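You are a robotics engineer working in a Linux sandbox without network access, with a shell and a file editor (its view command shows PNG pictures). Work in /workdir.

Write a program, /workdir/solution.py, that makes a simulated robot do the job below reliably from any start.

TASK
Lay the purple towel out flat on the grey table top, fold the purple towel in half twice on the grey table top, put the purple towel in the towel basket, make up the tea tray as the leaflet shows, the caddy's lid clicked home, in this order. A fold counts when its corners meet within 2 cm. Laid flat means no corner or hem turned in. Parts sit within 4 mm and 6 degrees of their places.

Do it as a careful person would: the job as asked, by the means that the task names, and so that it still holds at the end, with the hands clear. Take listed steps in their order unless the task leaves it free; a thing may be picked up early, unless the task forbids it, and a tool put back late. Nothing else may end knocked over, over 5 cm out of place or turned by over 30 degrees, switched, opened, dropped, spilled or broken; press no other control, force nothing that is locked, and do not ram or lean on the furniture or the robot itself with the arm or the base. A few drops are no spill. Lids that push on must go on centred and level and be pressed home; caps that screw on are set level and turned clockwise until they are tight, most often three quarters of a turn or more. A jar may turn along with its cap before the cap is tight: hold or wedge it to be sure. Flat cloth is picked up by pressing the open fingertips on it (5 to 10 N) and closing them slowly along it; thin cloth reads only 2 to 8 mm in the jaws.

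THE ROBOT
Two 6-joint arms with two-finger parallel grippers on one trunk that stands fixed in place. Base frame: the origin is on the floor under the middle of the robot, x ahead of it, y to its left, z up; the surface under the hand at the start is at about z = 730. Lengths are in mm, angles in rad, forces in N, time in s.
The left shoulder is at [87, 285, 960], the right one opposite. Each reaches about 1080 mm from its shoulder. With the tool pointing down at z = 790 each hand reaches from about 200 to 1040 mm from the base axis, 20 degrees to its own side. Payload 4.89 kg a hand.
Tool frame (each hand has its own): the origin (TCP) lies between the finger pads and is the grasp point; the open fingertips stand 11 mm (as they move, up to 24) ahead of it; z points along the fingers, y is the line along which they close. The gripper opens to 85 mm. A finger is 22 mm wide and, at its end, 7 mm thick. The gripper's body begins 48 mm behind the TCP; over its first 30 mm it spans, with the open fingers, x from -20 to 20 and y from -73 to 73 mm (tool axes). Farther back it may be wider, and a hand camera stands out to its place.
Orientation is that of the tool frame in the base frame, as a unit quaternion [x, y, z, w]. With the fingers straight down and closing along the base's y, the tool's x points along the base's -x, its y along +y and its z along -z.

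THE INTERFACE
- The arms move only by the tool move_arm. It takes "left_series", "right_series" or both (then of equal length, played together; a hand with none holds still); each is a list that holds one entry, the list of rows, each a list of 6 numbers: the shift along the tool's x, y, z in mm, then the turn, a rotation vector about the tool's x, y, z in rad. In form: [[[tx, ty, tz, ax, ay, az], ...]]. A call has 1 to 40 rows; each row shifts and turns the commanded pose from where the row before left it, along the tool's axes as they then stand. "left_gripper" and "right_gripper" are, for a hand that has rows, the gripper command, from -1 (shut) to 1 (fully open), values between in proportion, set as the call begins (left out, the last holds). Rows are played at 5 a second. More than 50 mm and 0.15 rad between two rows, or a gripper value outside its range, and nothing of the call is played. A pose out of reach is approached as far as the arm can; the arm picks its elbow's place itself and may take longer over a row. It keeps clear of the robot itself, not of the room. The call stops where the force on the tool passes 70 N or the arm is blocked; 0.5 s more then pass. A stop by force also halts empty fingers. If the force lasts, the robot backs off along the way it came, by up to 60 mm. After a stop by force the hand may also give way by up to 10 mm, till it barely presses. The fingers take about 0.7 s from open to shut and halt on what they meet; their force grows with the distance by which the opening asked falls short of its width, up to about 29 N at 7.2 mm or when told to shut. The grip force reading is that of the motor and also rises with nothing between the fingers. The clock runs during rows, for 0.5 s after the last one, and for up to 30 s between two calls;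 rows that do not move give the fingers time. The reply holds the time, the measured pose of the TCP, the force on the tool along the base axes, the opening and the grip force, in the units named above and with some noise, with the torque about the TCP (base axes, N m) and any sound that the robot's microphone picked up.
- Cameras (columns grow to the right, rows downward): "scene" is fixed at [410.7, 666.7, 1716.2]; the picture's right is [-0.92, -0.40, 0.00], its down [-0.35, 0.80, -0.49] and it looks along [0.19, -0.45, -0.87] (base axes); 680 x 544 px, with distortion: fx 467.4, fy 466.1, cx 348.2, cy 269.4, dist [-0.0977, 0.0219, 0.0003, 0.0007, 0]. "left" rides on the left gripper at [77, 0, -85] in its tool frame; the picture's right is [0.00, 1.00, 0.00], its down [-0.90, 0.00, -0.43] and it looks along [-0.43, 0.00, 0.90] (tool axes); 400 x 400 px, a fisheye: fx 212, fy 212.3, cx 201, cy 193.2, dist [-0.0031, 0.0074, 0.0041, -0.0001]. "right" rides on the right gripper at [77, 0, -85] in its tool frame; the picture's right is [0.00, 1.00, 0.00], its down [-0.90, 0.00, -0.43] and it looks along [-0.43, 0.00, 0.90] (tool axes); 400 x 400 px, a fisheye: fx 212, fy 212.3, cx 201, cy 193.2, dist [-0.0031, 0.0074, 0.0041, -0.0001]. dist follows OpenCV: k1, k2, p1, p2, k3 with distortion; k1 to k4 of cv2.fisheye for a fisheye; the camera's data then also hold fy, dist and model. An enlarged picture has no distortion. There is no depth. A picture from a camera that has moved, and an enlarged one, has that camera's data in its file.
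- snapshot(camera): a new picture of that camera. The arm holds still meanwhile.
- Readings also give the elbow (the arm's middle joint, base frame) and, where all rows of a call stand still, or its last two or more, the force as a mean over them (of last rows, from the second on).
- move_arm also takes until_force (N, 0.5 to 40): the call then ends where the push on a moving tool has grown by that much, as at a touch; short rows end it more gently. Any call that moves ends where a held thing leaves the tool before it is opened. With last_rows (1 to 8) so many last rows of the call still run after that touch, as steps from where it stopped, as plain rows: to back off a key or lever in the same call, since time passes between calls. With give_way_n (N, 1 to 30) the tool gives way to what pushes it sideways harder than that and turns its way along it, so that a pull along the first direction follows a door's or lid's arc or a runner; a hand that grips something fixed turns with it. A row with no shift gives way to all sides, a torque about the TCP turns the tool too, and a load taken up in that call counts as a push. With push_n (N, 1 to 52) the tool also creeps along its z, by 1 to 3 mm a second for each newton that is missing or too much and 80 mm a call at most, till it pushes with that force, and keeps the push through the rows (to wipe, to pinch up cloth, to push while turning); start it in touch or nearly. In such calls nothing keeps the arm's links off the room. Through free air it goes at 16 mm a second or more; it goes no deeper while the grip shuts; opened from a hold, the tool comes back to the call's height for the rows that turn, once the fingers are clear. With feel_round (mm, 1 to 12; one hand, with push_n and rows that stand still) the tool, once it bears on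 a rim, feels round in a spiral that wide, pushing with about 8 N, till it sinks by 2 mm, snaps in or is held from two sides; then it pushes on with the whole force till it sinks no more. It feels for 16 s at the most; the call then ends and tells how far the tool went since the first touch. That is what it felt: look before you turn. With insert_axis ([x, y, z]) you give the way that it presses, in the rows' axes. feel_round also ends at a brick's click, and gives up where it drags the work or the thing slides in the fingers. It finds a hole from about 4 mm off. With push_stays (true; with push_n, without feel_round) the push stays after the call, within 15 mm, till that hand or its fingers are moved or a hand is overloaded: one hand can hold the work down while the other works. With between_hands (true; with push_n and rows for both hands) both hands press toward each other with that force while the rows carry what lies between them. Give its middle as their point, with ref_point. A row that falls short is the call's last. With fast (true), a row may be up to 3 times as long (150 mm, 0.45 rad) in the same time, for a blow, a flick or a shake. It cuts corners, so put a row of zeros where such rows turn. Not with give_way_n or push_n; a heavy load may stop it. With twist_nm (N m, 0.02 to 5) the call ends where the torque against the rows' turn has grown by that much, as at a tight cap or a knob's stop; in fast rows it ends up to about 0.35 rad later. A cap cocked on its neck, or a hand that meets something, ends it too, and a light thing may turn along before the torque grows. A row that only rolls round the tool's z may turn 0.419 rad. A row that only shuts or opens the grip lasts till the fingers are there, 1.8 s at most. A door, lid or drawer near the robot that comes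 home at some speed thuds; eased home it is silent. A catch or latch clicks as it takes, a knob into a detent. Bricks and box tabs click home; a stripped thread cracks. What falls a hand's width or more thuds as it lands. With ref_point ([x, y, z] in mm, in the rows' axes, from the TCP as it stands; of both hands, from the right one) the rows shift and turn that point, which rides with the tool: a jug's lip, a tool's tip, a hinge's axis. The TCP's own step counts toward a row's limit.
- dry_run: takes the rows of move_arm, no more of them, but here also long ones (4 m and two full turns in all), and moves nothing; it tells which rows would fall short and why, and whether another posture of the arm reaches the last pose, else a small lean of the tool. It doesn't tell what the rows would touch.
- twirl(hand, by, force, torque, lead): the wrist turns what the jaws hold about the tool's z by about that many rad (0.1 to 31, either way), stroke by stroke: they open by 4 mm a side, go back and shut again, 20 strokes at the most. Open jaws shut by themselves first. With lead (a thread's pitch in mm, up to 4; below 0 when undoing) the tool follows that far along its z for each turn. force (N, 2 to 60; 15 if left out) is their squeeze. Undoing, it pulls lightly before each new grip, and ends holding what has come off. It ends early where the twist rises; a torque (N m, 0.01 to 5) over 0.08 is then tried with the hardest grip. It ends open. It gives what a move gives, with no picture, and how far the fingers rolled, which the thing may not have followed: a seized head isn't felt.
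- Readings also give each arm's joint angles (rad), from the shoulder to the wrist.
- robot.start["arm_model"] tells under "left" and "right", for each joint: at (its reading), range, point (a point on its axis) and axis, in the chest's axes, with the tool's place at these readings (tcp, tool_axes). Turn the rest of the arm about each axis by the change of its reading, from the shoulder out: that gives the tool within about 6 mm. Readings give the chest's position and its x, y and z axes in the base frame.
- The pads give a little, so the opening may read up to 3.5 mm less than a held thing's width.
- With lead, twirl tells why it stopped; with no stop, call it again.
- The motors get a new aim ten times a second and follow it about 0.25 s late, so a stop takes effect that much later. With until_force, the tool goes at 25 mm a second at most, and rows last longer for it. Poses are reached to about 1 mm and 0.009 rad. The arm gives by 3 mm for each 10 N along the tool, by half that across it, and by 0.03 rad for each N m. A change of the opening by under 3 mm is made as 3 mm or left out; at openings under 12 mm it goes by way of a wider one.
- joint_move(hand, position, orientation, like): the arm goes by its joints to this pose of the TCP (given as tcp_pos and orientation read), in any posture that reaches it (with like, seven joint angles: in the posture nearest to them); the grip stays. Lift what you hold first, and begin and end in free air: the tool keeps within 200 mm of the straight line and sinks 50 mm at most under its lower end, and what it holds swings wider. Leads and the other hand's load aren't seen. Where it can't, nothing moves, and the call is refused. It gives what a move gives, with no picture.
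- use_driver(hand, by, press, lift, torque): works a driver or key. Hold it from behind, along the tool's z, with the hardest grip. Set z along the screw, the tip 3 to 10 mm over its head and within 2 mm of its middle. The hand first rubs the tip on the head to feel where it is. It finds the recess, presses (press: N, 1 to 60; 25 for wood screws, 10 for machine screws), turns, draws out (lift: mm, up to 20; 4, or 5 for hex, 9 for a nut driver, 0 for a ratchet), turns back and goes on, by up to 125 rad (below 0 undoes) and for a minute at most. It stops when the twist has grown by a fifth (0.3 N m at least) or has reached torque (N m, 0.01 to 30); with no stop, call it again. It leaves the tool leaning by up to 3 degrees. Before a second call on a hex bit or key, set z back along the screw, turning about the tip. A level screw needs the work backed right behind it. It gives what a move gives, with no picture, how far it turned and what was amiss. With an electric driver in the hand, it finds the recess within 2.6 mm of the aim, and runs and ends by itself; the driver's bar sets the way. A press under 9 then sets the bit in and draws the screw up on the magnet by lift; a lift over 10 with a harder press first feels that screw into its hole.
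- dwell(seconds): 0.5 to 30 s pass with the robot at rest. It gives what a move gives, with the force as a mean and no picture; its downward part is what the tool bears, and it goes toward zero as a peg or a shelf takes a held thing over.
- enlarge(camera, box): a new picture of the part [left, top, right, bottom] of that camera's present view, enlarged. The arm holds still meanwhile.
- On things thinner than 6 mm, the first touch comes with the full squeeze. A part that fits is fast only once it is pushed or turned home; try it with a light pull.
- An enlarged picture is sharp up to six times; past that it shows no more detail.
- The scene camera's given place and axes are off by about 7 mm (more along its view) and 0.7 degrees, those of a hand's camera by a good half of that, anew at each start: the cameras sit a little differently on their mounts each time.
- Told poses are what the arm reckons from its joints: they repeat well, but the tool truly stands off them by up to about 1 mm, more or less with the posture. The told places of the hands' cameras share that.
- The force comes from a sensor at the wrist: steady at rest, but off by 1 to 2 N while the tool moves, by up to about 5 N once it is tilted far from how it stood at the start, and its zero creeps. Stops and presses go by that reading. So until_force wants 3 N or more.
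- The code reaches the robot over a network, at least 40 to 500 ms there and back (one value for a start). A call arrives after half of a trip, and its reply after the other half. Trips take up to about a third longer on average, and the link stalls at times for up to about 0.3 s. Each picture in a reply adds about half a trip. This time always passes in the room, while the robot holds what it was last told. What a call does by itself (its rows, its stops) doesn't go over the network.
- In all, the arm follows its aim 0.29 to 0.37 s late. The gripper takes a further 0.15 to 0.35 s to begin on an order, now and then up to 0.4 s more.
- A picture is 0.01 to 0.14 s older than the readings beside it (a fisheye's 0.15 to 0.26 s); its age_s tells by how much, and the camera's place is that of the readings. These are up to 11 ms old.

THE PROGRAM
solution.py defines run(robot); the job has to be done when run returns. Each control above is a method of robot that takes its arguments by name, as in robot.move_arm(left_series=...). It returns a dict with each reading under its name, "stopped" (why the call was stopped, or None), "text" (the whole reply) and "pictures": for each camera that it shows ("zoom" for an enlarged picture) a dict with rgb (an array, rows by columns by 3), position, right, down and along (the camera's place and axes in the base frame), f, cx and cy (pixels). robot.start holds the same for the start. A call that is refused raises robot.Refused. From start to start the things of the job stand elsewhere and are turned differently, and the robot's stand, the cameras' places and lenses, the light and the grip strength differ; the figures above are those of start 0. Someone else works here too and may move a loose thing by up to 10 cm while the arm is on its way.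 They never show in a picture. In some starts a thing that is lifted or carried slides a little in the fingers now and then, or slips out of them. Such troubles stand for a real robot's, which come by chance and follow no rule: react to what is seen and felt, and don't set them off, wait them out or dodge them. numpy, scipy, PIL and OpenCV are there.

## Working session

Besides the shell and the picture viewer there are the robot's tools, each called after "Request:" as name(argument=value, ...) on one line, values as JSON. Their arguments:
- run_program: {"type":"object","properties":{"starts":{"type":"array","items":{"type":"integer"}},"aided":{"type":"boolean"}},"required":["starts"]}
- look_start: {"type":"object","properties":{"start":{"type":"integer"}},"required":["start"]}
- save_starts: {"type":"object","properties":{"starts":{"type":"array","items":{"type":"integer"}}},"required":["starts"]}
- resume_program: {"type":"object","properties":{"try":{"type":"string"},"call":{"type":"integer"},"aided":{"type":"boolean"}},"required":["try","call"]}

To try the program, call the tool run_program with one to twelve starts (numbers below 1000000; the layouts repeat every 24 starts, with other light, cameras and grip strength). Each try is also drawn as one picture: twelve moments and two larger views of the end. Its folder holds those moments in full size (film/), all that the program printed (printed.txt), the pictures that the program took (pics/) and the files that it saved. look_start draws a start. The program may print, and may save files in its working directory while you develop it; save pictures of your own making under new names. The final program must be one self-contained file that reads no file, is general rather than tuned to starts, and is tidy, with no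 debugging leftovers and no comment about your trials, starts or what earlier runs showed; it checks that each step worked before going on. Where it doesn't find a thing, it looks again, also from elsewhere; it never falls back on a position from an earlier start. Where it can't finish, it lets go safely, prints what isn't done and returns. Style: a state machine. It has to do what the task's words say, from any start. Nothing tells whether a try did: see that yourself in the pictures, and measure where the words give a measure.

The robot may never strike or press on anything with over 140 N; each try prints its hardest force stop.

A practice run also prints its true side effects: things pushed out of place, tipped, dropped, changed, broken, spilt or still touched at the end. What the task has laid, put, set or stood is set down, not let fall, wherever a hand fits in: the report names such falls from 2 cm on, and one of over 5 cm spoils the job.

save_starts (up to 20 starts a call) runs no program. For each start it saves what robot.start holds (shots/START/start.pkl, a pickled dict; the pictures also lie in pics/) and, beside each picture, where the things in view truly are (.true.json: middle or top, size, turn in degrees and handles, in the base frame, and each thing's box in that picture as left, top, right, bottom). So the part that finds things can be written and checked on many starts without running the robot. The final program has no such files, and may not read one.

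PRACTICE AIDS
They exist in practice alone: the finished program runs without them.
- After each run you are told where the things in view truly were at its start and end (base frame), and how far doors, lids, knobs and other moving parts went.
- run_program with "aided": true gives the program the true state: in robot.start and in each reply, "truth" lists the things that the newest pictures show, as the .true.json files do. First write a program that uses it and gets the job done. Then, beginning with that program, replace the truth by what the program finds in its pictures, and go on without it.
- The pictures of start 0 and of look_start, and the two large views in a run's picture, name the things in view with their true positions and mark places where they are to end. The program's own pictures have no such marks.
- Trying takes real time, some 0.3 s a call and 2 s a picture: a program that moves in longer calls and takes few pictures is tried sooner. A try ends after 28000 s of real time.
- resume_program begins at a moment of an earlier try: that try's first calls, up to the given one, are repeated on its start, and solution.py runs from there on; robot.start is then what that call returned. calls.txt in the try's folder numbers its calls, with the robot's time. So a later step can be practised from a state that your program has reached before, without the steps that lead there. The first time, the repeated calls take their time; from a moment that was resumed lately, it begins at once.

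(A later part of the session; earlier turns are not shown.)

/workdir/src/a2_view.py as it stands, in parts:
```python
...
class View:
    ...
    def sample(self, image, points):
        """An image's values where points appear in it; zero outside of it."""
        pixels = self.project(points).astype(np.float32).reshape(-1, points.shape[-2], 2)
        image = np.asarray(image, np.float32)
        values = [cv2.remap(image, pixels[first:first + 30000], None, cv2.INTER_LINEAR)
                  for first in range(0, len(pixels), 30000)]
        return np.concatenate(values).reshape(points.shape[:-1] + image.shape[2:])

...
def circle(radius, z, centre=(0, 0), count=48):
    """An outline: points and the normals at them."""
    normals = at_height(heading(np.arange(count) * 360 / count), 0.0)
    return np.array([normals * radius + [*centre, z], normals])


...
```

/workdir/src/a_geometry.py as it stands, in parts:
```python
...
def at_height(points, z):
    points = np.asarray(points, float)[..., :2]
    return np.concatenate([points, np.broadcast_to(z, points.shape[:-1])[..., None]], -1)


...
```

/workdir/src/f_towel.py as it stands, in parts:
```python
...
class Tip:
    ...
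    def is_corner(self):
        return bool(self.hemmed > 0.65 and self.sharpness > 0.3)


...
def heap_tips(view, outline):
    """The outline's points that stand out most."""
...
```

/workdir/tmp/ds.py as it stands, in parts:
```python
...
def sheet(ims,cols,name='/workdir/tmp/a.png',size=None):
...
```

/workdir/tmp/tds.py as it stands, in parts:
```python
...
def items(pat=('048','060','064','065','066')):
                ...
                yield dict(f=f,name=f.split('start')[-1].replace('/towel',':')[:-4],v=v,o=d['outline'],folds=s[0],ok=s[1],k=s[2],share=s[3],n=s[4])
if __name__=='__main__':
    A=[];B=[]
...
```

```bash
cd /workdir; for s in 206 207 208 210 211 213 214; do echo "--- $s"; grep -v "^   #" runs/067_start$s/log.txt | grep -E "TOWEL|pinched|grips|twist|tightened|TROUBLE|=== (stroke|stow|rec|fold)|SKIP|UNDO|UNEXP|FORCED" | sed -e 's/np.float64//g; s/array//g; s/, 73[0-9]\]/]/g; s/  */ /g' | cut -c1-150; done
```

```text
--- 206
 * TROUBLE make_room the cup is not where it was 
=== recover call 58 real 188
TOWEL folds 0 BAD spread 273 [[588, 66], [633, -39], [658, -102], [801, 130]] 0.34 788.0
 * grips {'left': ([785.3, 106.4, 756.5, -35.7]), 'right': ([674.2, -83.1, 756.5, -38.5])}
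 * tightened [(0.4, 2.7)] [(0.0, 15.8)]
 * pinched [(0.0, 16.4), (4.4, 19.9)]
TOWEL folds 0 BAD spread 262 [[588, 66], [632, -39], [657, -101], [810, 112]] 0.36 790.0
 * grips {'left': ([783.1, 85.5, 756.5, -47. ]), 'right': ([668.1, -72.2, 756.5, -9.5])}
 * pinched [(6.0, 8.4), (5.6, 18.6)]
TOWEL folds 0 BAD spread 435 [[525, 195], [533, -122], [796, -94], [838, 188]] 0.97 751.0
 * grips {'left': ([543.4, 175.1, 756.5, 44.9])}
 * tightened [(1.2, 3.1)] [(0.0, 16.0)]
 * pinched [(0.0, 16.1)]
TOWEL folds 0 BAD spread 434 [[518, 200], [527, -114], [796, -94], [831, 196]] 0.97 750.0
 * grips {'left': ([805.6, 170.3, 756.5, -50.3]), 'right': ([791.1, -90.3, 756.5, 29.3])}
 * pinched [(4.8, 19.6), (7.2, 8.9)]
TOWEL folds 0 BAD spread 440 [[525, 180], [546, -135], [811, -83], [833, 198, 740]] 0.98 750.0
 * grips {'right': ([ 562.6, -118. , 756.5, -39.8])}
 * pinched [(4.8, 19.6)]
 * twist 0
TOWEL folds 0 BAD spread 318 [[500, 4, 744], [776, -39, 740], [564, 128], [460, -6, 648]] 0.38 770.0
 * grips {'right': ([771.7, -20.8, 756.5, 72.7])}
 * pinched [(9.2, 15.6)]
 * twist 90
TOWEL folds 0 BAD spread 345 [[514, 6, 744], [810, -14], [540, 95], [466, 17, 647]] 0.39 757.0
 * grips {'left': ([522. , 110.7, 756.5, 6.6])}
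 * pinched [(7.2, 7.2)]
 * twist 45
TOWEL folds 0 BAD spread 298 [[735, 55], [654, -22], [443, -6], [639, 96]] 0.34 779.0
 * grips {'left': ([647.4, 68.4, 756.5, 18.9])}
 * TROUBLE spread stopped in row 3 (left hand): the held thing left the tool; the commanded pose is now the measured one 
=== recover call 291 real 799
TOWEL folds 0 BAD spread 295 [[730, 61], [654, -22], [443, -7], [633, 102]] 0.35 779.0
 * grips {'left': ([644.1, 74.3, 756.5, 23. ])}
 * tightened [(2.0, 3.3)] [(0.0, 16.5)]
 * pinched [(0.0, 15.9)]
TOWEL folds 0 BAD spread 289 [[721, 67], [654, -21], [442, -8], [625, 112]] 0.37 780.0
 * grips {'left': ([640.3, 78.6, 756.5, 21.2])}
 * pinched [(7.2, 11.5)]
 * twist 135
TOWEL folds 0 BAD spread 374 [[510, 24, 741], [453, 96, 659], [538, -18], [808, -23, 745]] 0.47 766.0
 * grips {'left': ([506.5, 133.1, 756.5, -4.3])}
 * pinched [(5.6, 12.3)]
 * twist 0
TOWEL folds 0 BAD spread 221 [[511, 52, 743], [727, 101, 762], [650, 20, 778], [664, 74]] 0.28 786.0
SKIP towel
--- 207
TOWEL folds 0 BAD spread 273 [[538, 16], [583, -89], [608, -152], [751, 80]] 0.34 788.0
 * grips {'left': ([736.2, 55.2, 756.5, -26.3]), 'right': ([ 624.1, -133.4, 756.5, -37.6])}
 * pinched [(4.3, 40.1), (4.1, 39.9)]
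TOWEL folds 0 ok spread 444 [[464, 125], [449, -193], [761, -205], [778, 99]] 1.0 740.0
=== fold_first call 154 real 391
FORCED SLIP
 * TROUBLE fold_first forced 
=== recover call 166 real 426
TOWEL folds 0 BAD spread 436 [[468, 126], [450, -191], [744, -212, 755], [557, 39, 742]] 0.78 756.0
 * grips {'right': ([ 469.3, -174.8, 756.5, -43.2])}
 * pinched [(0.0, 32.1)]
TOWEL folds 0 BAD spread 436 [[468, 126], [447, -193], [744, -212, 755], [557, 39, 742]] 0.78 756.0
 * grips {'left': ([ 727.9, -194.8, 756.5, -136.1]), 'right': ([ 472.1, -172.3, 756.5, -47.5])}
 * tightened [(1.9, 0.9)] [(0.0, 31.5)]
 * pinched [(4.3, 39.7), (0.0, 32.2)]
TOWEL folds 0 BAD spread 434 [[474, 118], [449, -200], [743, -223, 745], [564, 26, 742]] 0.78 753.0
 * grips {'left': ([ 728.6, -198.7, 756.5, -145.6]), 'right': ([ 475.9, -179.8, 756.5, -47.6])}
 * tightened [(1.2, 3.2)] [(0.0, 32.2)]
 * pinched [(5.5, 24.2), (0.0, 32.0)]
TOWEL folds 0 BAD spread 438 [[482, 107], [457, -208], [761, -230], [570, 9, 742]] 0.78 753.0
 * grips {'left': ([504. , 77.9, 756.5, 39.9])}
 * tightened [(1.2, 2.9)] [(0.0, 32.2)]
 * pinched [(0.0, 32.3)]
TOWEL folds 0 BAD spread 445 [[476, 112], [454, -202], [760, -230, 740], [566, 12, 742]] 0.78 753.0
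 * grips {'left': ([498. , 85.3, 756.5, 41.5])}
 * pinched [(4.1, 8.8)]
 * twist 135
 * TROUBLE spread stopped in row 8 (left hand): the held thing left the tool; the commanded pose is now the measured one 
=== recover call 264 real 684
TOWEL folds 0 BAD spread 105 [[520, 79, 744], [464, 100], [503, 2], [501, 36]] 0.18 792.0
 * grips {'right': ([506.4, 51.8, 756.5, 28.9])}
 * pinched [(7.7, 22.1)]
 * twist 0
TOWEL folds 0 BAD spread 361 [[754, -37, 741], [455, 37], [393, -40, 726], [618, -41]] 0.39 772.0
 * grips {'left': ([476.1, 53.3, 756.5, 31.5]), 'right': ([748.1, -6.4, 756.5, 116. ])}
 * pinched [(4.8, 39.7), (5.5, 30.4)]
TOWEL folds 0 BAD spread 353 [[724, -194], [745, 113], [514, 63], [643, -225]] 0.66 767.0
 * grips {'left': ([756.2, 90.5, 756.5, -54.8]), 'right': ([ 760.6, -175. , 756.5, 36.2])}
 * pinched [(6.7, 31.6), (6.5, 15.7)]
TOWEL folds 0 BAD spread 361 [[717, -189], [743, 117], [522, 73], [626, -224]] 0.69 762.0
 * grips {'left': ([762.9, 93.8, 756.5, -42.5]), 'right': ([ 764. , -180.6, 756.5, 53.8])}
 * pinched [(6.7, 23.9), (4.3, 39.7)]
TOWEL folds 0 BAD spread 387 [[712, -187], [746, 120], [523, 103], [548, -212]] 0.78 752.0
 * grips {'left': ([761.9, 95.2, 756.5, -36.9]), 'right': ([ 763.3, -173.7, 756.5, 51.1])}
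 * pinched [(4.3, 39.9), (4.3, 39.8)]
TOWEL folds 0 BAD spread 371 [[711, -189], [729, 101], [514, 86], [557, -228]] 0.76 751.0
SKIP towel
--- 208
 * TROUBLE make_room stopped in row 8 (left hand): the held thing left the tool; the commanded pose is now the measured one 
=== recover call 75 real 225
TOWEL folds 0 BAD spread 273 [[638, 116], [683, 11], [708, -52], [851, 180]] 0.34 788.0
 * grips {'left': ([837.4, 157.5, 756.5, -32.2])}
 * tightened [(4.5, 4.1)] [(4.5, 4.1)]
 * tightened [(4.5, 4.1)] [(4.5, 4.0)]
 * TROUBLE spread stopped in row 3 (left hand): the held thing left the tool; the commanded pose is now the measured one 
=== recover call 173 real 409
TOWEL folds 0 BAD spread 275 [[638, 116], [683, 11], [709, -53], [855, 180]] 0.35 788.0
 * grips {'right': ([726.8, -32.9, 756.5, -41.8])}
 * pinched [(7.5, 15.3)]
 * twist 45
TOWEL folds 0 BAD spread 345 [[508, 66, 626], [538, 20], [842, -20], [585, 129]] 0.36 758.0
 * grips {'left': ([591.2, 101.1, 756.5, 5.9]), 'right': ([818.3, -7.5, 756.5, 75.5])}
 * pinched [(3.2, 7.3), (4.0, 23.7)]
TOWEL folds 0 BAD spread 357 [[507, 80, 634], [547, 26], [849, -21], [585, 138]] 0.38 758.0
 * grips {'left': ([595.6, 103.7, 756.5, 13.3]), 'right': ([817. , -6.8, 756.5, 63. ])}
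 * pinched [(0.0, 19.8), (4.8, 23.5)]
TOWEL folds 0 BAD spread 373 [[500, 99, 646], [555, 31], [853, -23], [601, 143]] 0.4 755.0
 * grips {'right': ([560.7, -3.1, 756.5, -31.8])}
 * pinched [(10.0, 21.8)]
 * twist 135
TOWEL folds 0 BAD spread 295 [[774, 11], [818, -29, 741], [558, 110], [760, 1]] 0.31 766.0
 * grips {'right': ([593.1, 85.6, 756.5, -44.2])}
 * pinched [(6.5, 12.8)]
 * twist 0
TOWEL folds 0 BAD spread 279 [[670, 33, 768], [671, 153, 744], [850, -61, 747], [625, 5, 781]] 0.37 782.0
 * grips {'left': ([682.4, 130.6, 756.5, 26.1]), 'right': ([865.6, -42.2, 756.5, 28.5])}
 * pinched [(4.8, 24.3), (6.8, 11.7)]
TOWEL folds 0 BAD spread 446 [[559, 183], [876, 207], [917, -83], [607, -132]] 0.97 750.0
 * grips {'left': ([857.6, 187.1, 756.5, -46.5]), 'right': ([895.3, -66.7, 756.5, 51.1])}
 * pinched [(4.8, 24.2), (4.0, 23.8)]
TOWEL folds 0 ok spread 446 [[564, 220], [879, 206], [870, -105], [556, -97]] 1.0 739.0
=== fold_first call 317 real 924
 * tightened [(6.5, 4.6), (6.8, 5.6)] [(4.8, 23.4), (4.8, 24.3)]
TOWEL folds 1 ok spread 322 [[558, 221], [562, 227, 746], [544, -82, 748], [545, -95]] 0.52 751.0
=== fold_second call 333 real 970
TOWEL folds 2 ok spread 15 [[565, 245], [570, 252], [567, 250, 744], [571, 237, 763]] 0.27 764.0
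TOWEL folds 2 ok spread 16 [[618, -23], [615, -16], [615, -19, 744], [629, -23, 762]] 0.27 764.0
=== stow call 364 real 1071
TOWEL folds 2 ok spread 26 [[770, -324], [751, -335], [748, -338, 741], [759, -338, 759]] 0.27 763.0
--- 210
 * TROUBLE make_room the sweet is not properly between the fingers 
=== recover call 88 real 173
TOWEL folds 0 BAD spread 264 [[542, 54], [580, -61], [611, -112], [753, 111]] 0.3 788.0
 * grips {'left': ([741.6, 85.6, 756.5, -31.7]), 'right': ([629.8, -93. , 756.5, -45.5])}
 * pinched [(3.4, 14.0), (4.2, 42.7)]
TOWEL folds 0 BAD spread 280 [[542, 52], [573, -63], [608, -114], [771, 114]] 0.34 788.0
 * grips {'left': ([754.4, 83.7, 756.5, -27.7]), 'right': ([625.7, -84.5, 756.5, -33.9])}
 * pinched [(3.4, 15.7), (4.2, 42.8)]
TOWEL folds 0 BAD spread 308 [[542, 52], [535, -63], [619, -124], [781, 122]] 0.38 791.0
 * grips {'left': ([757.8, 95.4, 756.5, -42.4]), 'right': ([556.9, -38. , 756.5, -44. ])}
 * pinched [(3.4, 12.3), (3.4, 42.5)]
TOWEL folds 0 BAD spread 320 [[540, 49], [530, -54], [651, -135], [793, 128]] 0.43 786.0
 * grips {'left': ([772. , 99.8, 756.5, -36.1]), 'right': ([648.5, -99.8, 756.5, 4.3])}
 * pinched [(4.2, 42.8), (4.2, 42.3)]
TOWEL folds 0 ok spread 445 [[475, 158], [476, -161], [785, -149], [791, 153]] 0.98 744.0
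=== fold_first call 204 real 519
TOWEL folds 1 ok spread 319 [[476, 158], [477, -161], [476, -154], [476, 156, 747]] 0.51 747.0
=== fold_second call 218 real 558
FORCED SLIP
 * TROUBLE fold_second forced 
=== recover call 237 real 622
TOWEL folds 1 BAD spread 245 [[475, 152], [547, -82, 766], [567, -20, 745], [476, 152, 747]] 0.47 766.0
 * grips {'left': ([508.8, 117.5, 756.5, 41.5])}
 * pinched [(4.6, 43.0)]
 * twist 135
TOWEL folds 0 BAD spread 333 [[466, 32], [419, 25, 649], [614, 2], [747, -30]] 0.5 763.0
 * grips {'right': ([456.1, -75.6, 756.5, -5.7])}
 * pinched [(6.5, 21.0)]
 * twist 0
TOWEL folds 0 BAD spread 230 [[654, 10, 765], [607, 64, 741], [424, 15], [598, -22]] 0.29 782.0
 * grips {'left': ([675.9, 43.8, 756.5, -9.2])}
 * pinched [(4.2, 42.8)]
 * twist 90
TOWEL folds 0 BAD spread 330 [[519, -38], [741, 73], [421, 74], [414, 28, 688]] 0.48 760.0
 * grips {'left': ([719.9, 54.3, 756.5, -45.6])}
 * pinched [(4.6, 42.9)]
 * twist 45
TOWEL folds 0 BAD spread 362 [[480, -37], [754, 12], [456, -25, 748], [404, -79, 642]] 0.41 762.0
 * grips {'left': ([728.5, 2.4, 756.5, -74.3])}
 * pinched [(4.6, 43.1)]
 * twist 135
TOWEL folds 0 BAD spread 324 [[450, -40], [721, -6], [567, 83, 740], [402, 49, 657]] 0.43 761.0
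 * grips {'left': ([461.1, -62.2, 756.5, 159.5])}
 * pinched [(8.4, 28.4)]
 * twist 0
TOWEL folds 0 BAD spread 317 [[702, 6, 740], [444, -81, 746], [388, -38, 668], [624, 54]] 0.42 762.0
SKIP towel
--- 211
TOWEL folds 0 BAD spread 276 [[633, 157], [696, 59], [738, -3], [831, 257]] 0.37 792.0
 * grips {'left': ([821. , 231.1, 756.5, -24.3]), 'right': ([744.1, 22.5, 756.5, -8.5])}
 * pinched [(4.9, 29.2), (4.3, 29.1)]
TOWEL folds 0 BAD spread 439 [[565, 205], [569, -112], [862, -85], [877, 201]] 0.99 745.0
 * grips {'left': ([581.9, 185.7, 756.5, 42.1])}
 * pinched [(4.1, 28.6)]
 * twist 135
TOWEL folds 0 BAD spread 369 [[859, -12, 751], [576, -46], [507, 99, 642], [555, 25, 744]] 0.43 768.0
 * grips {'right': ([841.3, -0.8, 756.5, 63.3])}
 * pinched [(4.3, 29.0)]
 * twist 0
TOWEL folds 0 BAD spread 350 [[851, -17, 762], [576, -38], [503, 17, 638], [582, -1, 744]] 0.33 773.0
 * grips {'left': ([ 846.7, 0.2, 756.5, -141.1])}
 * pinched [(6.5, 17.9)]
 * twist 90
TOWEL folds 0 BAD spread 364 [[871, -31, 754], [569, -35], [509, 8, 647], [580, 48, 746]] 0.43 760.0
 * grips {'left': ([852. , -27.6, 756.5, -86.5])}
 * pinched [(6.5, 14.0)]
 * twist 45
TOWEL folds 0 BAD spread 358 [[864, 17], [549, 47], [506, 1, 637], [600, 102, 745]] 0.39 766.0
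 * grips {'left': ([839.3, 5. , 756.5, -75.6])}
 * pinched [(3.5, 29.2)]
 * twist 135
TOWEL folds 0 BAD spread 353 [[859, 1], [578, 121], [506, 9, 622], [607, 127]] 0.39 761.0
 * grips {'left': ([597.3, 102.2, 756.5, -17.2])}
 * pinched [(4.9, 29.2)]
 * twist 0
TOWEL folds 0 BAD spread 277 [[668, 27, 767], [670, -31], [593, 35], [870, 45, 755]] 0.31 774.0
SKIP towel
--- 213
 * TROUBLE make_room stopped in row 11 (left hand): the held thing left the tool; the commanded pose is now the measured one 
=== recover call 60 real 218
 * TROUBLE make_room the sweet is not where it was 
=== recover call 123 real 331
TOWEL folds 0 BAD spread 260 [[593, 69], [619, -22], [629, -77], [806, 113]] 0.35 782.0
 * grips {'left': ([781.8, 101.5, 756.5, -65.7])}
 * pinched [(4.7, 27.5)]
 * twist 45
TOWEL folds 0 BAD spread 341 [[499, 28, 747], [459, -20, 628], [528, 58], [799, 5]] 0.45 758.0
 * grips {'left': ([513.4, 107.2, 756.5, 13.2])}
 * pinched [(5.9, 22.0)]
 * twist 135
TOWEL folds 0 BAD spread 301 [[744, 57, 750], [640, -11], [453, 132, 716], [484, 75, 740]] 0.47 765.0
 * grips {'left': ([577.1, 131.9, 756.5, -19. ])}
 * pinched [(5.9, 8.3)]
 * twist 0
TOWEL folds 0 BAD spread 206 [[693, 37], [657, 18, 762], [686, 83, 755], [736, -117]] 0.33 777.0
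 * grips {'right': ([640.4, -85.9, 756.5, -57.2])}
 * pinched [(7.4, 19.9)]
 * twist 90
TOWEL folds 0 BAD spread 228 [[477, -38, 756], [452, 74, 724], [642, 9, 746], [674, 21]] 0.42 770.0
 * grips {'left': ([772.1, -8.6, 756.5, -72.9])}
 * pinched [(9.0, 25.9)]
 * twist 45
TOWEL folds 0 BAD spread 223 [[492, -48, 741], [469, 55], [662, 17, 753], [691, 32]] 0.39 777.0
 * grips {'right': ([511.4, -32.1, 756.5, -57.6])}
 * tightened [(2.7, 4.7)] [(1.6, 28.2)]
 * pinched [(1.2, 27.9)]
TOWEL folds 0 BAD spread 218 [[485, -48], [461, 53], [651, 15, 753], [678, 31]] 0.39 776.0
 * grips {'right': ([767.6, 10.8, 756.5, 94.1])}
 * pinched [(11.3, 24.1)]
 * twist 135
TOWEL folds 0 BAD spread 262 [[499, -37], [482, 86], [687, -77, 757], [698, 14, 744]] 0.43 773.0
 * grips {'right': ([550.5, -97. , 756.5, -22.6])}
 * pinched [(5.1, 19.3)]
 * twist 0
TOWEL folds 0 BAD spread 255 [[695, -40], [610, -51, 744], [444, 7, 714], [491, 4]] 0.32 771.0
SKIP towel
--- 214
 * TROUBLE make_room stopped in row 7 (left hand): the held thing left the tool; the commanded pose is now the measured one 
=== recover call 75 real 240
 * TROUBLE make_room the inner lid is not properly between the fingers 
=== recover call 173 real 436
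TOWEL folds 0 BAD spread 266 [[647, 222], [686, 111], [697, 49], [868, 253]] 0.35 790.0
 * grips {'left': ([850.2, 232.1, 756.5, -40.8])}
 * pinched [(4.3, 43.1)]
 * twist 45
TOWEL folds 0 BAD spread 358 [[573, 167], [496, 24, 639], [563, -36], [854, 28]] 0.44 757.0
 * grips {'left': ([583.5, 139.1, 756.5, 16.7]), 'right': ([827.6, 22.8, 756.5, 93.7])}
 * pinched [(4.3, 11.5), (4.3, 43.1)]
TOWEL folds 0 BAD spread 434 [[862, 252], [551, 251], [567, -66], [847, -24]] 0.98 751.0
 * grips {'right': ([585.3, -47.5, 756.5, -36.2])}
 * pinched [(3.9, 42.7)]
 * twist 0
TOWEL folds 0 BAD spread 382 [[487, 130, 651], [555, -53], [842, -12, 746], [575, 57]] 0.43 764.0
 * grips {'left': ([ 828.5, 6.3, 756.5, -133.1]), 'right': ([566.2, -33.2, 756.5, -33.1])}
 * pinched [(3.9, 42.6), (7.0, 31.3)]
TOWEL folds 0 BAD spread 428 [[658, -119], [860, -35], [857, 260, 747], [775, -9]] 0.48 758.0
 * grips {'left': ([657.2, -64.6, 756.5, 82. ])}
 * pinched [(6.2, 35.0)]
 * twist 45
TOWEL folds 0 BAD spread 294 [[871, 76, 742], [664, 90, 762], [759, -16], [578, 97, 746]] 0.31 778.0
 * grips {'left': ([593.6, 77.3, 756.5, 47.2])}
 * pinched [(5.1, 42.6)]
 * twist 135
TOWEL folds 0 BAD spread 335 [[537, 14, 755], [520, 102, 645], [592, 184], [843, 12]] 0.4 764.0
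 * grips {'left': ([597.9, 156.3, 756.5, 8.6]), 'right': ([816.6, 22.4, 756.5, 63.9])}
 * pinched [(2.3, 11.2), (4.3, 42.8)]
TOWEL folds 0 BAD spread 329 [[540, 21, 756], [526, 112, 653], [597, 188], [842, 21]] 0.41 766.0
 * grips {'left': ([604.9, 152.1, 756.5, 8.3]), 'right': ([808.1, 31.1, 756.5, 69.5])}
 * pinched [(3.5, 43.1), (4.3, 43.2)]
TOWEL folds 0 BAD spread 345 [[710, 198, 743], [732, 278], [611, 31], [855, -44]] 0.59 764.0
SKIP towel
```

```bash
cd /workdir/tmp; python3 fs.py '067_*'; grep -v "^   #" ../runs/067_start205/log.txt | head -30 | cut -c1-200
```

```text
67_start207 flat rot -3 sides [318. 312. 304. 315.]
67_start208 flat rot -1 sides [317. 314. 311. 315.]
      fold_first ok FL-NL [4. 6.] FR-NR [-1. 13.] max 13
      fold_second ok FL [4. 8.] FR [1. 5.] NR [ 7. -7.] spread 15 z [ 5.  8. 14. 33.]
      turn_pad ok FL [4. 7.] FR [1. 5.] NR [ 6. -9.] spread 16 z [ 4.  8. 14. 32.]
      stow ok FL [-12.  18.] FR [-15.  21.] NR [-15.  10.] spread 26 z [ 7.  7. 11. 29.]
67_start209 flat rot 2 sides [316. 311. 308. 310.]
      fold_first ok FL-NL [-3.  6.] FR-NR [-8. 10.] max 13
      fold_second ok FL [-5.  6.] FR [-6.  8.] NR [ 0. -4.] spread 13 z [ 3.  9. 14. 24.]
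      turn_pad ok FL [-6.  6.] FR [-6.  8.] NR [ 1. -4.] spread 14 z [ 3.  9. 15. 24.]
      stow ok FL [-12.  14.] FR [-12.  19.] NR [-9.  8.] spread 22 z [ 7.  7. 11. 25.]
67_start210 flat rot 0 sides [319. 309. 302. 316.]
      fold_first ok FL-NL [-0. -2.] FR-NR [-1.  7.] max 7
      make_room BAD FL-NL [ 1. -0.] FR-NR [20. 62.] max 65
67_start212 flat rot -1 sides [317. 315. 303. 312.]
      fold_first ok FL-NL [3. 2.] FR-NR [1. 9.] max 9
      fold_second ok FL [1. 3.] FR [2. 9.] NR [ 6. -8.] spread 18 z [ 3. 10. 15. 31.]
      turn_pad ok FL [2. 3.] FR [1. 7.] NR [  5. -11.] spread 18 z [ 3.  9. 15. 31.]
      stow ok FL [-3.  6.] FR [-2. 10.] NR [-4. -5.] spread 15 z [ 7. 11. 17. 33.]
67_start215 flat rot -2 sides [318. 305. 299. 313.]
      fold_first ok FL-NL [ 0. -7.] FR-NR [-3. -2.] max 7
      fold_second ok FL [-2. -7.] FR [ 4. 14.] NR [ 7. -8.] spread 22 z [ 3. 12. 14. 32.]
      turn_pad ok FL [-1. -7.] FR [ 6. 14.] NR [ 8. -9.] spread 23 z [ 3. 12. 13. 33.]
      stow ok FL [-6. -2.] FR [ 3. 17.] NR [0. 1.] spread 21 z [ 7. 11. 14. 32.]
67_start216 flat rot -2 sides [318. 309. 297. 314.]
      fold_first ok FL-NL [ 2. -3.] FR-NR [3. 5.] max 6
      fold_second ok FL [ 0. -2.] FR [5. 2.] NR [  7. -17.] spread 19 z [ 3. 11. 20. 33.]
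      turn_pad ok FL [-0. -1.] FR [4. 3.] NR [  5. -17.] spread 20 z [ 3. 10. 18. 32.]
      stow ok FL [-3.  0.] FR [4. 3.] NR [ -1. -14.] spread 18 z [ 7. 12. 19. 30.]
fold_first 6 mean [ 1.  0. -2.  7.] sd [2. 5. 3. 5.]
fold_second 5 mean [-0.  2.  1.  8.  6. -9.] sd [3. 5. 4. 4. 3. 4.]
turn_pad 5 mean [ -0.   1.   1.   7.   5. -10.] sd [3. 5. 4. 4. 2. 4.]
stow 5 mean [-7.  7. -4. 14. -6.  0.] sd [4. 8. 8. 6. 5. 9.]
make_room 1 mean [ 1. -0. 20. 62.] sd [0. 0. 0. 0.]
TUNES {'surveys': 5, 'skip': 7, 'calls': 800, 'only': '', 'end_roll': 25}
=== survey call 0 real 0
  * leaflet 0.45 [1005.5    7.5  730.    -4. ]
  * trays [np.float64(0.64), np.float64(0.45)] baskets []
  * leaflet 0.27 [1005.5    7.5  730.    -4. ]
  * trays [np.float64(0.64), np.float64(0.62), np.float64(0.58), np.float64(0.45)] baskets []
  * TROUBLE survey not found: basket 
=== recover call 70 real 192
=== survey call 70 real 192
  * leaflet 0.43 [1005.5    7.5  730.    -4. ]
  * trays [np.float64(0.63), np.float64(0.44)] baskets []
  * leaflet 0.25 [1005.5    7.5  730.    -4. ]
  * trays [np.float64(0.63), np.float64(0.62), np.float64(0.57), np.float64(0.44)] baskets []
  * TROUBLE survey not found: basket 
=== recover call 112 real 269
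=== survey call 112 real 269
  * leaflet 0.44 [1005.5    7.5  730.    -4. ]
  * trays [np.float64(0.63), np.float64(0.43)] baskets []
  * leaflet 0.26 [1005.5    7.5  730.    -4. ]
  * trays [np.float64(0.63), np.float64(0.63), np.float64(0.57), np.float64(0.43)] baskets []
  * TROUBLE survey not found: basket 
=== recover call 154 real 336
=== survey call 154 real 336
  * leaflet 0.43 [1005.5    7.5  730.    -4. ]
  * trays [np.float64(0.63), np.float64(0.44)] baskets []
  * leaflet 0.25 [1005.5    7.5  730.    -4. ]
  * trays [np.float64(0.63), np.float64(0.63), np.float64(0.58), np.float64(0.44)] baskets []
  * TROUBLE survey not found: basket 
=== recover call 196 real 403
=== survey call 196 real 403
```

```bash
cd /workdir/tmp; cat ds.py; cat > pv.py <<'E'
"""sheet of towel pictures with tips, true corners and the logged grips"""
from tds import *
def top(it,size=300,half=235,c=None):
    o,v=it['o'],it['v']; c=(o.min(0)+o.max(0))/2 if c is None else c; a=np.linspace(half,-half,size)
    im=np.clip(v.sample(v.rgb,at_height(np.stack(np.meshgrid(a,a,indexing='ij'),-1)+c,735.))*170/np.exp(v.grey[1]),0,255).astype(np.uint8)
    return im,lambda p:tuple(int(x) for x in ((half-(np.asarray(p)[:2]-c))*size/2/half)[::-1])
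if __name__=='__main__':
    ims=[]
    for it in items((sys.argv[1],)):
        if it['name'].split(':')[0] not in sys.argv[2:] or it['ok']: continue
        im,px=top(it)
        for p in it['k']: cv2.circle(im,px(p),4,(255,0,0),2 if p[2]>720 else 1)
        for t in heap_tips(it['v'],it['o']):
            cv2.circle(im,px(t.point),2,(0,255,0) if t.is_corner() else (0,0,255),-1)
            cv2.putText(im,'%d/%d'%(t.sharpness*100,t.hemmed*100),px(t.point+t.outward*25+[0,25]),0,0.35,(0,0,0))
        cv2.putText(im,it['name'],(2,12),0,0.45,(0,0,0)); ims.append(im)
    sheet(ims[:30],6)
E
python3 pv.py 067 206 211 214
```

```text
import sys,glob,pickle,os; sys.path.insert(0,'/workdir')
import numpy as np, cv2
np.set_printoptions(precision=1,suppress=True,linewidth=200)
RUNS=sorted(glob.glob('/workdir/runs/026_*')+glob.glob('/workdir/runs/027_*'))
def load(f):
    d=pickle.load(open(f,'rb')); d['picture']['rgb']=cv2.imdecode(d['png'],1); return d
def sheet(ims,cols,name='/workdir/tmp/a.png',size=None):
    ims=[cv2.resize(i,(size,size),interpolation=cv2.INTER_AREA) if size else i for i in ims]
    h=max(i.shape[0] for i in ims); w=max(i.shape[1] for i in ims)
    out=np.zeros((h*((len(ims)+cols-1)//cols),w*cols,3),np.uint8)
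    for k,i in enumerate(ims):
        if i.ndim==2: i=np.dstack([i]*3)
        out[k//cols*h:k//cols*h+i.shape[0],k%cols*w:k%cols*w+i.shape[1]]=i
    cv2.imwrite(name,out[...,::-1])
```

View /workdir/tmp/a.png

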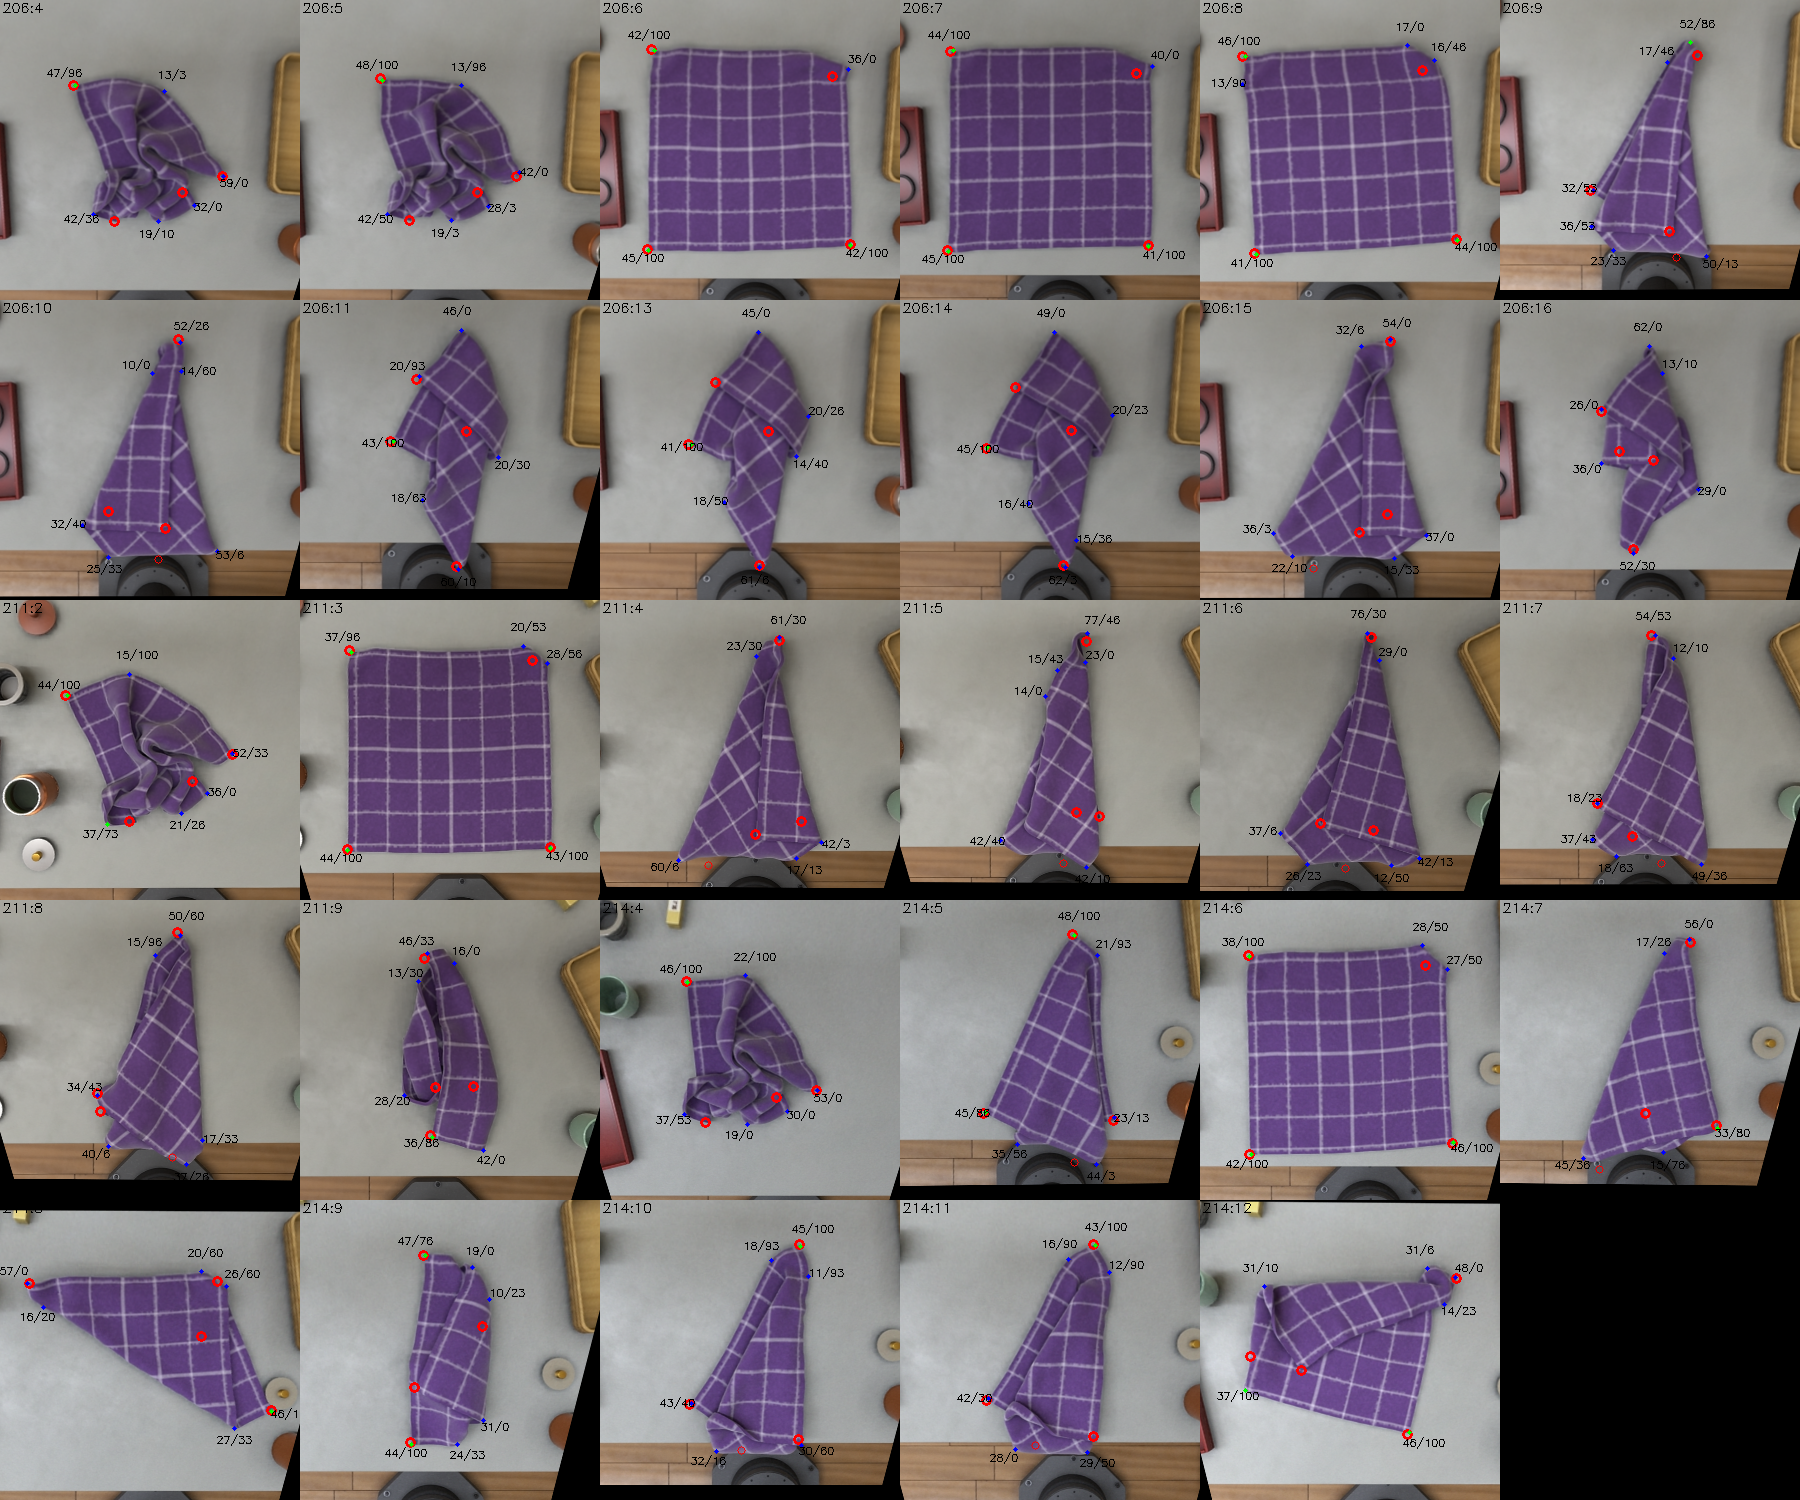

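```bash
cd /workdir; cp -r src bak/src_2120; cat res.sh; for s in 206 207 208 210 211 213 214; do echo $s $(grep -E "^=== (spread|fold|stow)" runs/067_start$s/log.txt | awk '{print substr($2,1,6)":"$4}'); done; grep -n "def towel_outline" -A32 src/*.py | cut -d- -f3- ; grep -n "def depth_inside" -A6 src/*.py;  cat src/a4_world.py
```

```text
#!/bin/bash
# res.sh RUN CALL exp.py : dev build with the saved state of that call embedded
cd /workdir; python3 - "$1" "$2" <<'PY' > tmp/state.py
import sys,pickle,base64
s=pickle.load(open('/workdir/shots/0/start.pkl','rb'))
print('SAVED=pickle.loads(__import__("base64").b64decode(%r))'%base64.b64encode(open(f'/workdir/runs/{sys.argv[1]}/state{sys.argv[2]}.pkl','rb').read()))
print('MODEL=pickle.loads(__import__("base64").b64decode(%r))'%base64.b64encode(pickle.dumps(s['arm_model'])))
print('CALL0=',sys.argv[2])
PY
./mk.sh tmp/state.py "${@:3}"
206 spread:167 spread:182 spread:200 spread:214 spread:232 spread:250 spread:268 spread:284 spread:318 spread:333 spread:349
207 spread:136 fold_f:154 spread:196 spread:208 spread:223 spread:238 spread:254 spread:289 spread:306 spread:324 spread:342 spread:360
208 spread:162 spread:200 spread:218 spread:231 spread:244 spread:262 spread:281 spread:299 fold_f:317 fold_s:333 stow:364
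210 spread:147 spread:160 spread:173 spread:186 fold_f:204 fold_s:218 spread:267 spread:285 spread:301 spread:319 spread:337 spread:355
211 spread:145 spread:163 spread:179 spread:197 spread:213 spread:229 spread:245
213 spread:166 spread:182 spread:198 spread:214 spread:232 spread:248 spread:263 spread:280
214 spread:217 spread:233 spread:251 spread:269 spread:287 spread:303 spread:319 spread:332
src/a3_things.py:205:def towel_outline(view, centre, z, tray):
    """The outline of the largest purple patch and whether all of it is in view."""
    points = level_grid(centre, 330, 1.5, z)
    purple = (view.sample(view.mask("purple"), points) > 0.5) & (box_gap(points, tray, tray[3], TRAY_HALF) > 0)
    outline = max(patch_outlines(purple, points), key=area, default=None)
    if outline is None or area(outline) < 60 ** 2:
        return None, False
    return outline, bool(view.shows(at_height(outline, z), 4).all())


def area(outline):
    return cv2.contourArea(outline.astype(np.float32))


def depth_inside(outline, points):
    """How far points lie inside an outline; negative outside."""
    contour = outline.astype(np.float32)
    return np.array([cv2.pointPolygonTest(contour, (float(x), float(y)), True) for x, y in points])


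src/a3_things.py:219:def depth_inside(outline, points):
src/a3_things.py-220-    """How far points lie inside an outline; negative outside."""
src/a3_things.py-221-    contour = outline.astype(np.float32)
src/a3_things.py-222-    return np.array([cv2.pointPolygonTest(contour, (float(x), float(y)), True) for x, y in points])
src/a3_things.py-223-
src/a3_things.py-224-
# --------------------------------------------------------------------- world

@dataclass(eq=False)
class Part:
    kind: str
    place: np.ndarray
    step: Step = None

    def discs(self):
        discs = np.array(BUILDS[self.kind].discs, float)
        discs[:, :2] = turned(discs[:, :2], self.place[3]) + self.place[:2]
        discs[:, 3] += self.place[2]
        return discs


def wall_discs(place, half, height):
    points = local_point(place, rectangle(half - 1.5, height, spacing=6, corner=0)[0])
    return np.insert(points, 2, 3.5, axis=1)


class World:
    """Where everything was last seen."""

    def __init__(self):
        self.front = self.left = self.right = None
        self.leaflet = self.tray = self.basket = self.towel = None
        self.parts = []
        self.misses = []

    def missed_yaws(self, kind, place):
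        """The yaws at which the fingers have failed to take such a part from this place."""
        return [yaw for missed, where, yaw in self.misses if missed == kind and distance(where, place) < 20]

    def loose_parts(self):
        return [part for part in self.parts if part.step is None]

    def seated(self, step):
        return next((part for part in self.parts if part.step is step), None)

    def top_parts(self):
        """The seated parts that nothing covers."""
        return list({step.seat: self.seated(step) for step in LEAFLET if self.seated(step)}.values())

    def set_tray(self, place):
        """Note the tray's place; what is seated on it goes along."""
        self.tray = place
        for part in self.parts:
            if part.step is not None:
                part.place = self.seat(part.step)

    def seat(self, step):
        return np.array([*local_point(self.tray, (*step.seat, step.z)), self.tray[3]])

    def towel_discs(self):
        low, high = self.towel.min(0), self.towel.max(0)
        grid = np.mgrid[low[0]:high[0]:20, low[1]:high[1]:20].reshape(2, -1).T
        return np.array([(*point, 14, TABLE_Z + min(30 + depth, 58))
                         for point, depth in zip(grid, depth_inside(self.towel, grid)) if depth > 4]).reshape(-1, 4)

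    def discs(self, without=None, towel_give=0):
        """Everything on the table as upright discs (x, y, radius, top), but for a part or the "towel"."""
        discs = [wall_discs(self.tray, TRAY_HALF, 20), wall_discs(self.basket, BASKET_HALF, 28)]
        discs += [part.discs() for part in self.parts if part is not without]
        if self.towel is not None and without != "towel":
            discs.append(self.towel_discs() - [0, 0, towel_give, towel_give / 2])
        return np.concatenate(discs)

    def clearance(self, discs, pose, width):
        """The gripper's least gap to the discs, the table and the leaflet; height counts triple."""
        points = pose[:3] + gripper_points(width) @ tool_axes(pose).T
        discs = discs[np.linalg.norm(discs[:, :2] - pose[:2], axis=1) < 260]
        beside = np.linalg.norm(points[:, None, :2] - discs[:, :2], axis=-1) - discs[:, 2]
        gap = np.maximum(beside, 3 * (points[:, None, 2] - discs[:, 3])).min(initial=99)
        return min(gap, 3 * (points[:, 2].min() - TABLE_Z), self.leaflet_gap(points).min(),
                   points[:, 1].min() - self.right + 30)

    def leaflet_gap(self, points):
        """How far points are before or beside the leaflet, which leans back."""
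        x, y, z = turned(points - self.leaflet[:3], -self.leaflet[3]).T
        return np.maximum(0.45 * z - x - 4, np.abs(y) - LEAFLET_WIDTH / 2 - 12)

    def room(self, discs, spots):
        """How much bare table there is round each spot."""
        gaps = (np.linalg.norm(spots[:, None, :2] - discs[:, :2], axis=-1) - discs[:, 2]).min(1)
        return np.min([gaps, box_gap(spots, self.tray, self.tray[3], TRAY_HALF),
                       box_gap(spots, self.basket, self.basket[3], BASKET_HALF), self.border_gap(spots)], 0)

    def border_gap(self, points):
        """How far points are from the leaflet's foot and, generously, from the table's edges."""
        x, y = points[:, 0], points[:, 1]
        edges = np.min([x - self.front, self.left - y, y - self.right], 0)
        return np.minimum(edges + 18, self.leaflet_gap(at_height(points, TABLE_Z)))
```

```bash
cd /workdir/tmp; python3 pv.py 067 207 208 210 213
```

```text
(no output)
```

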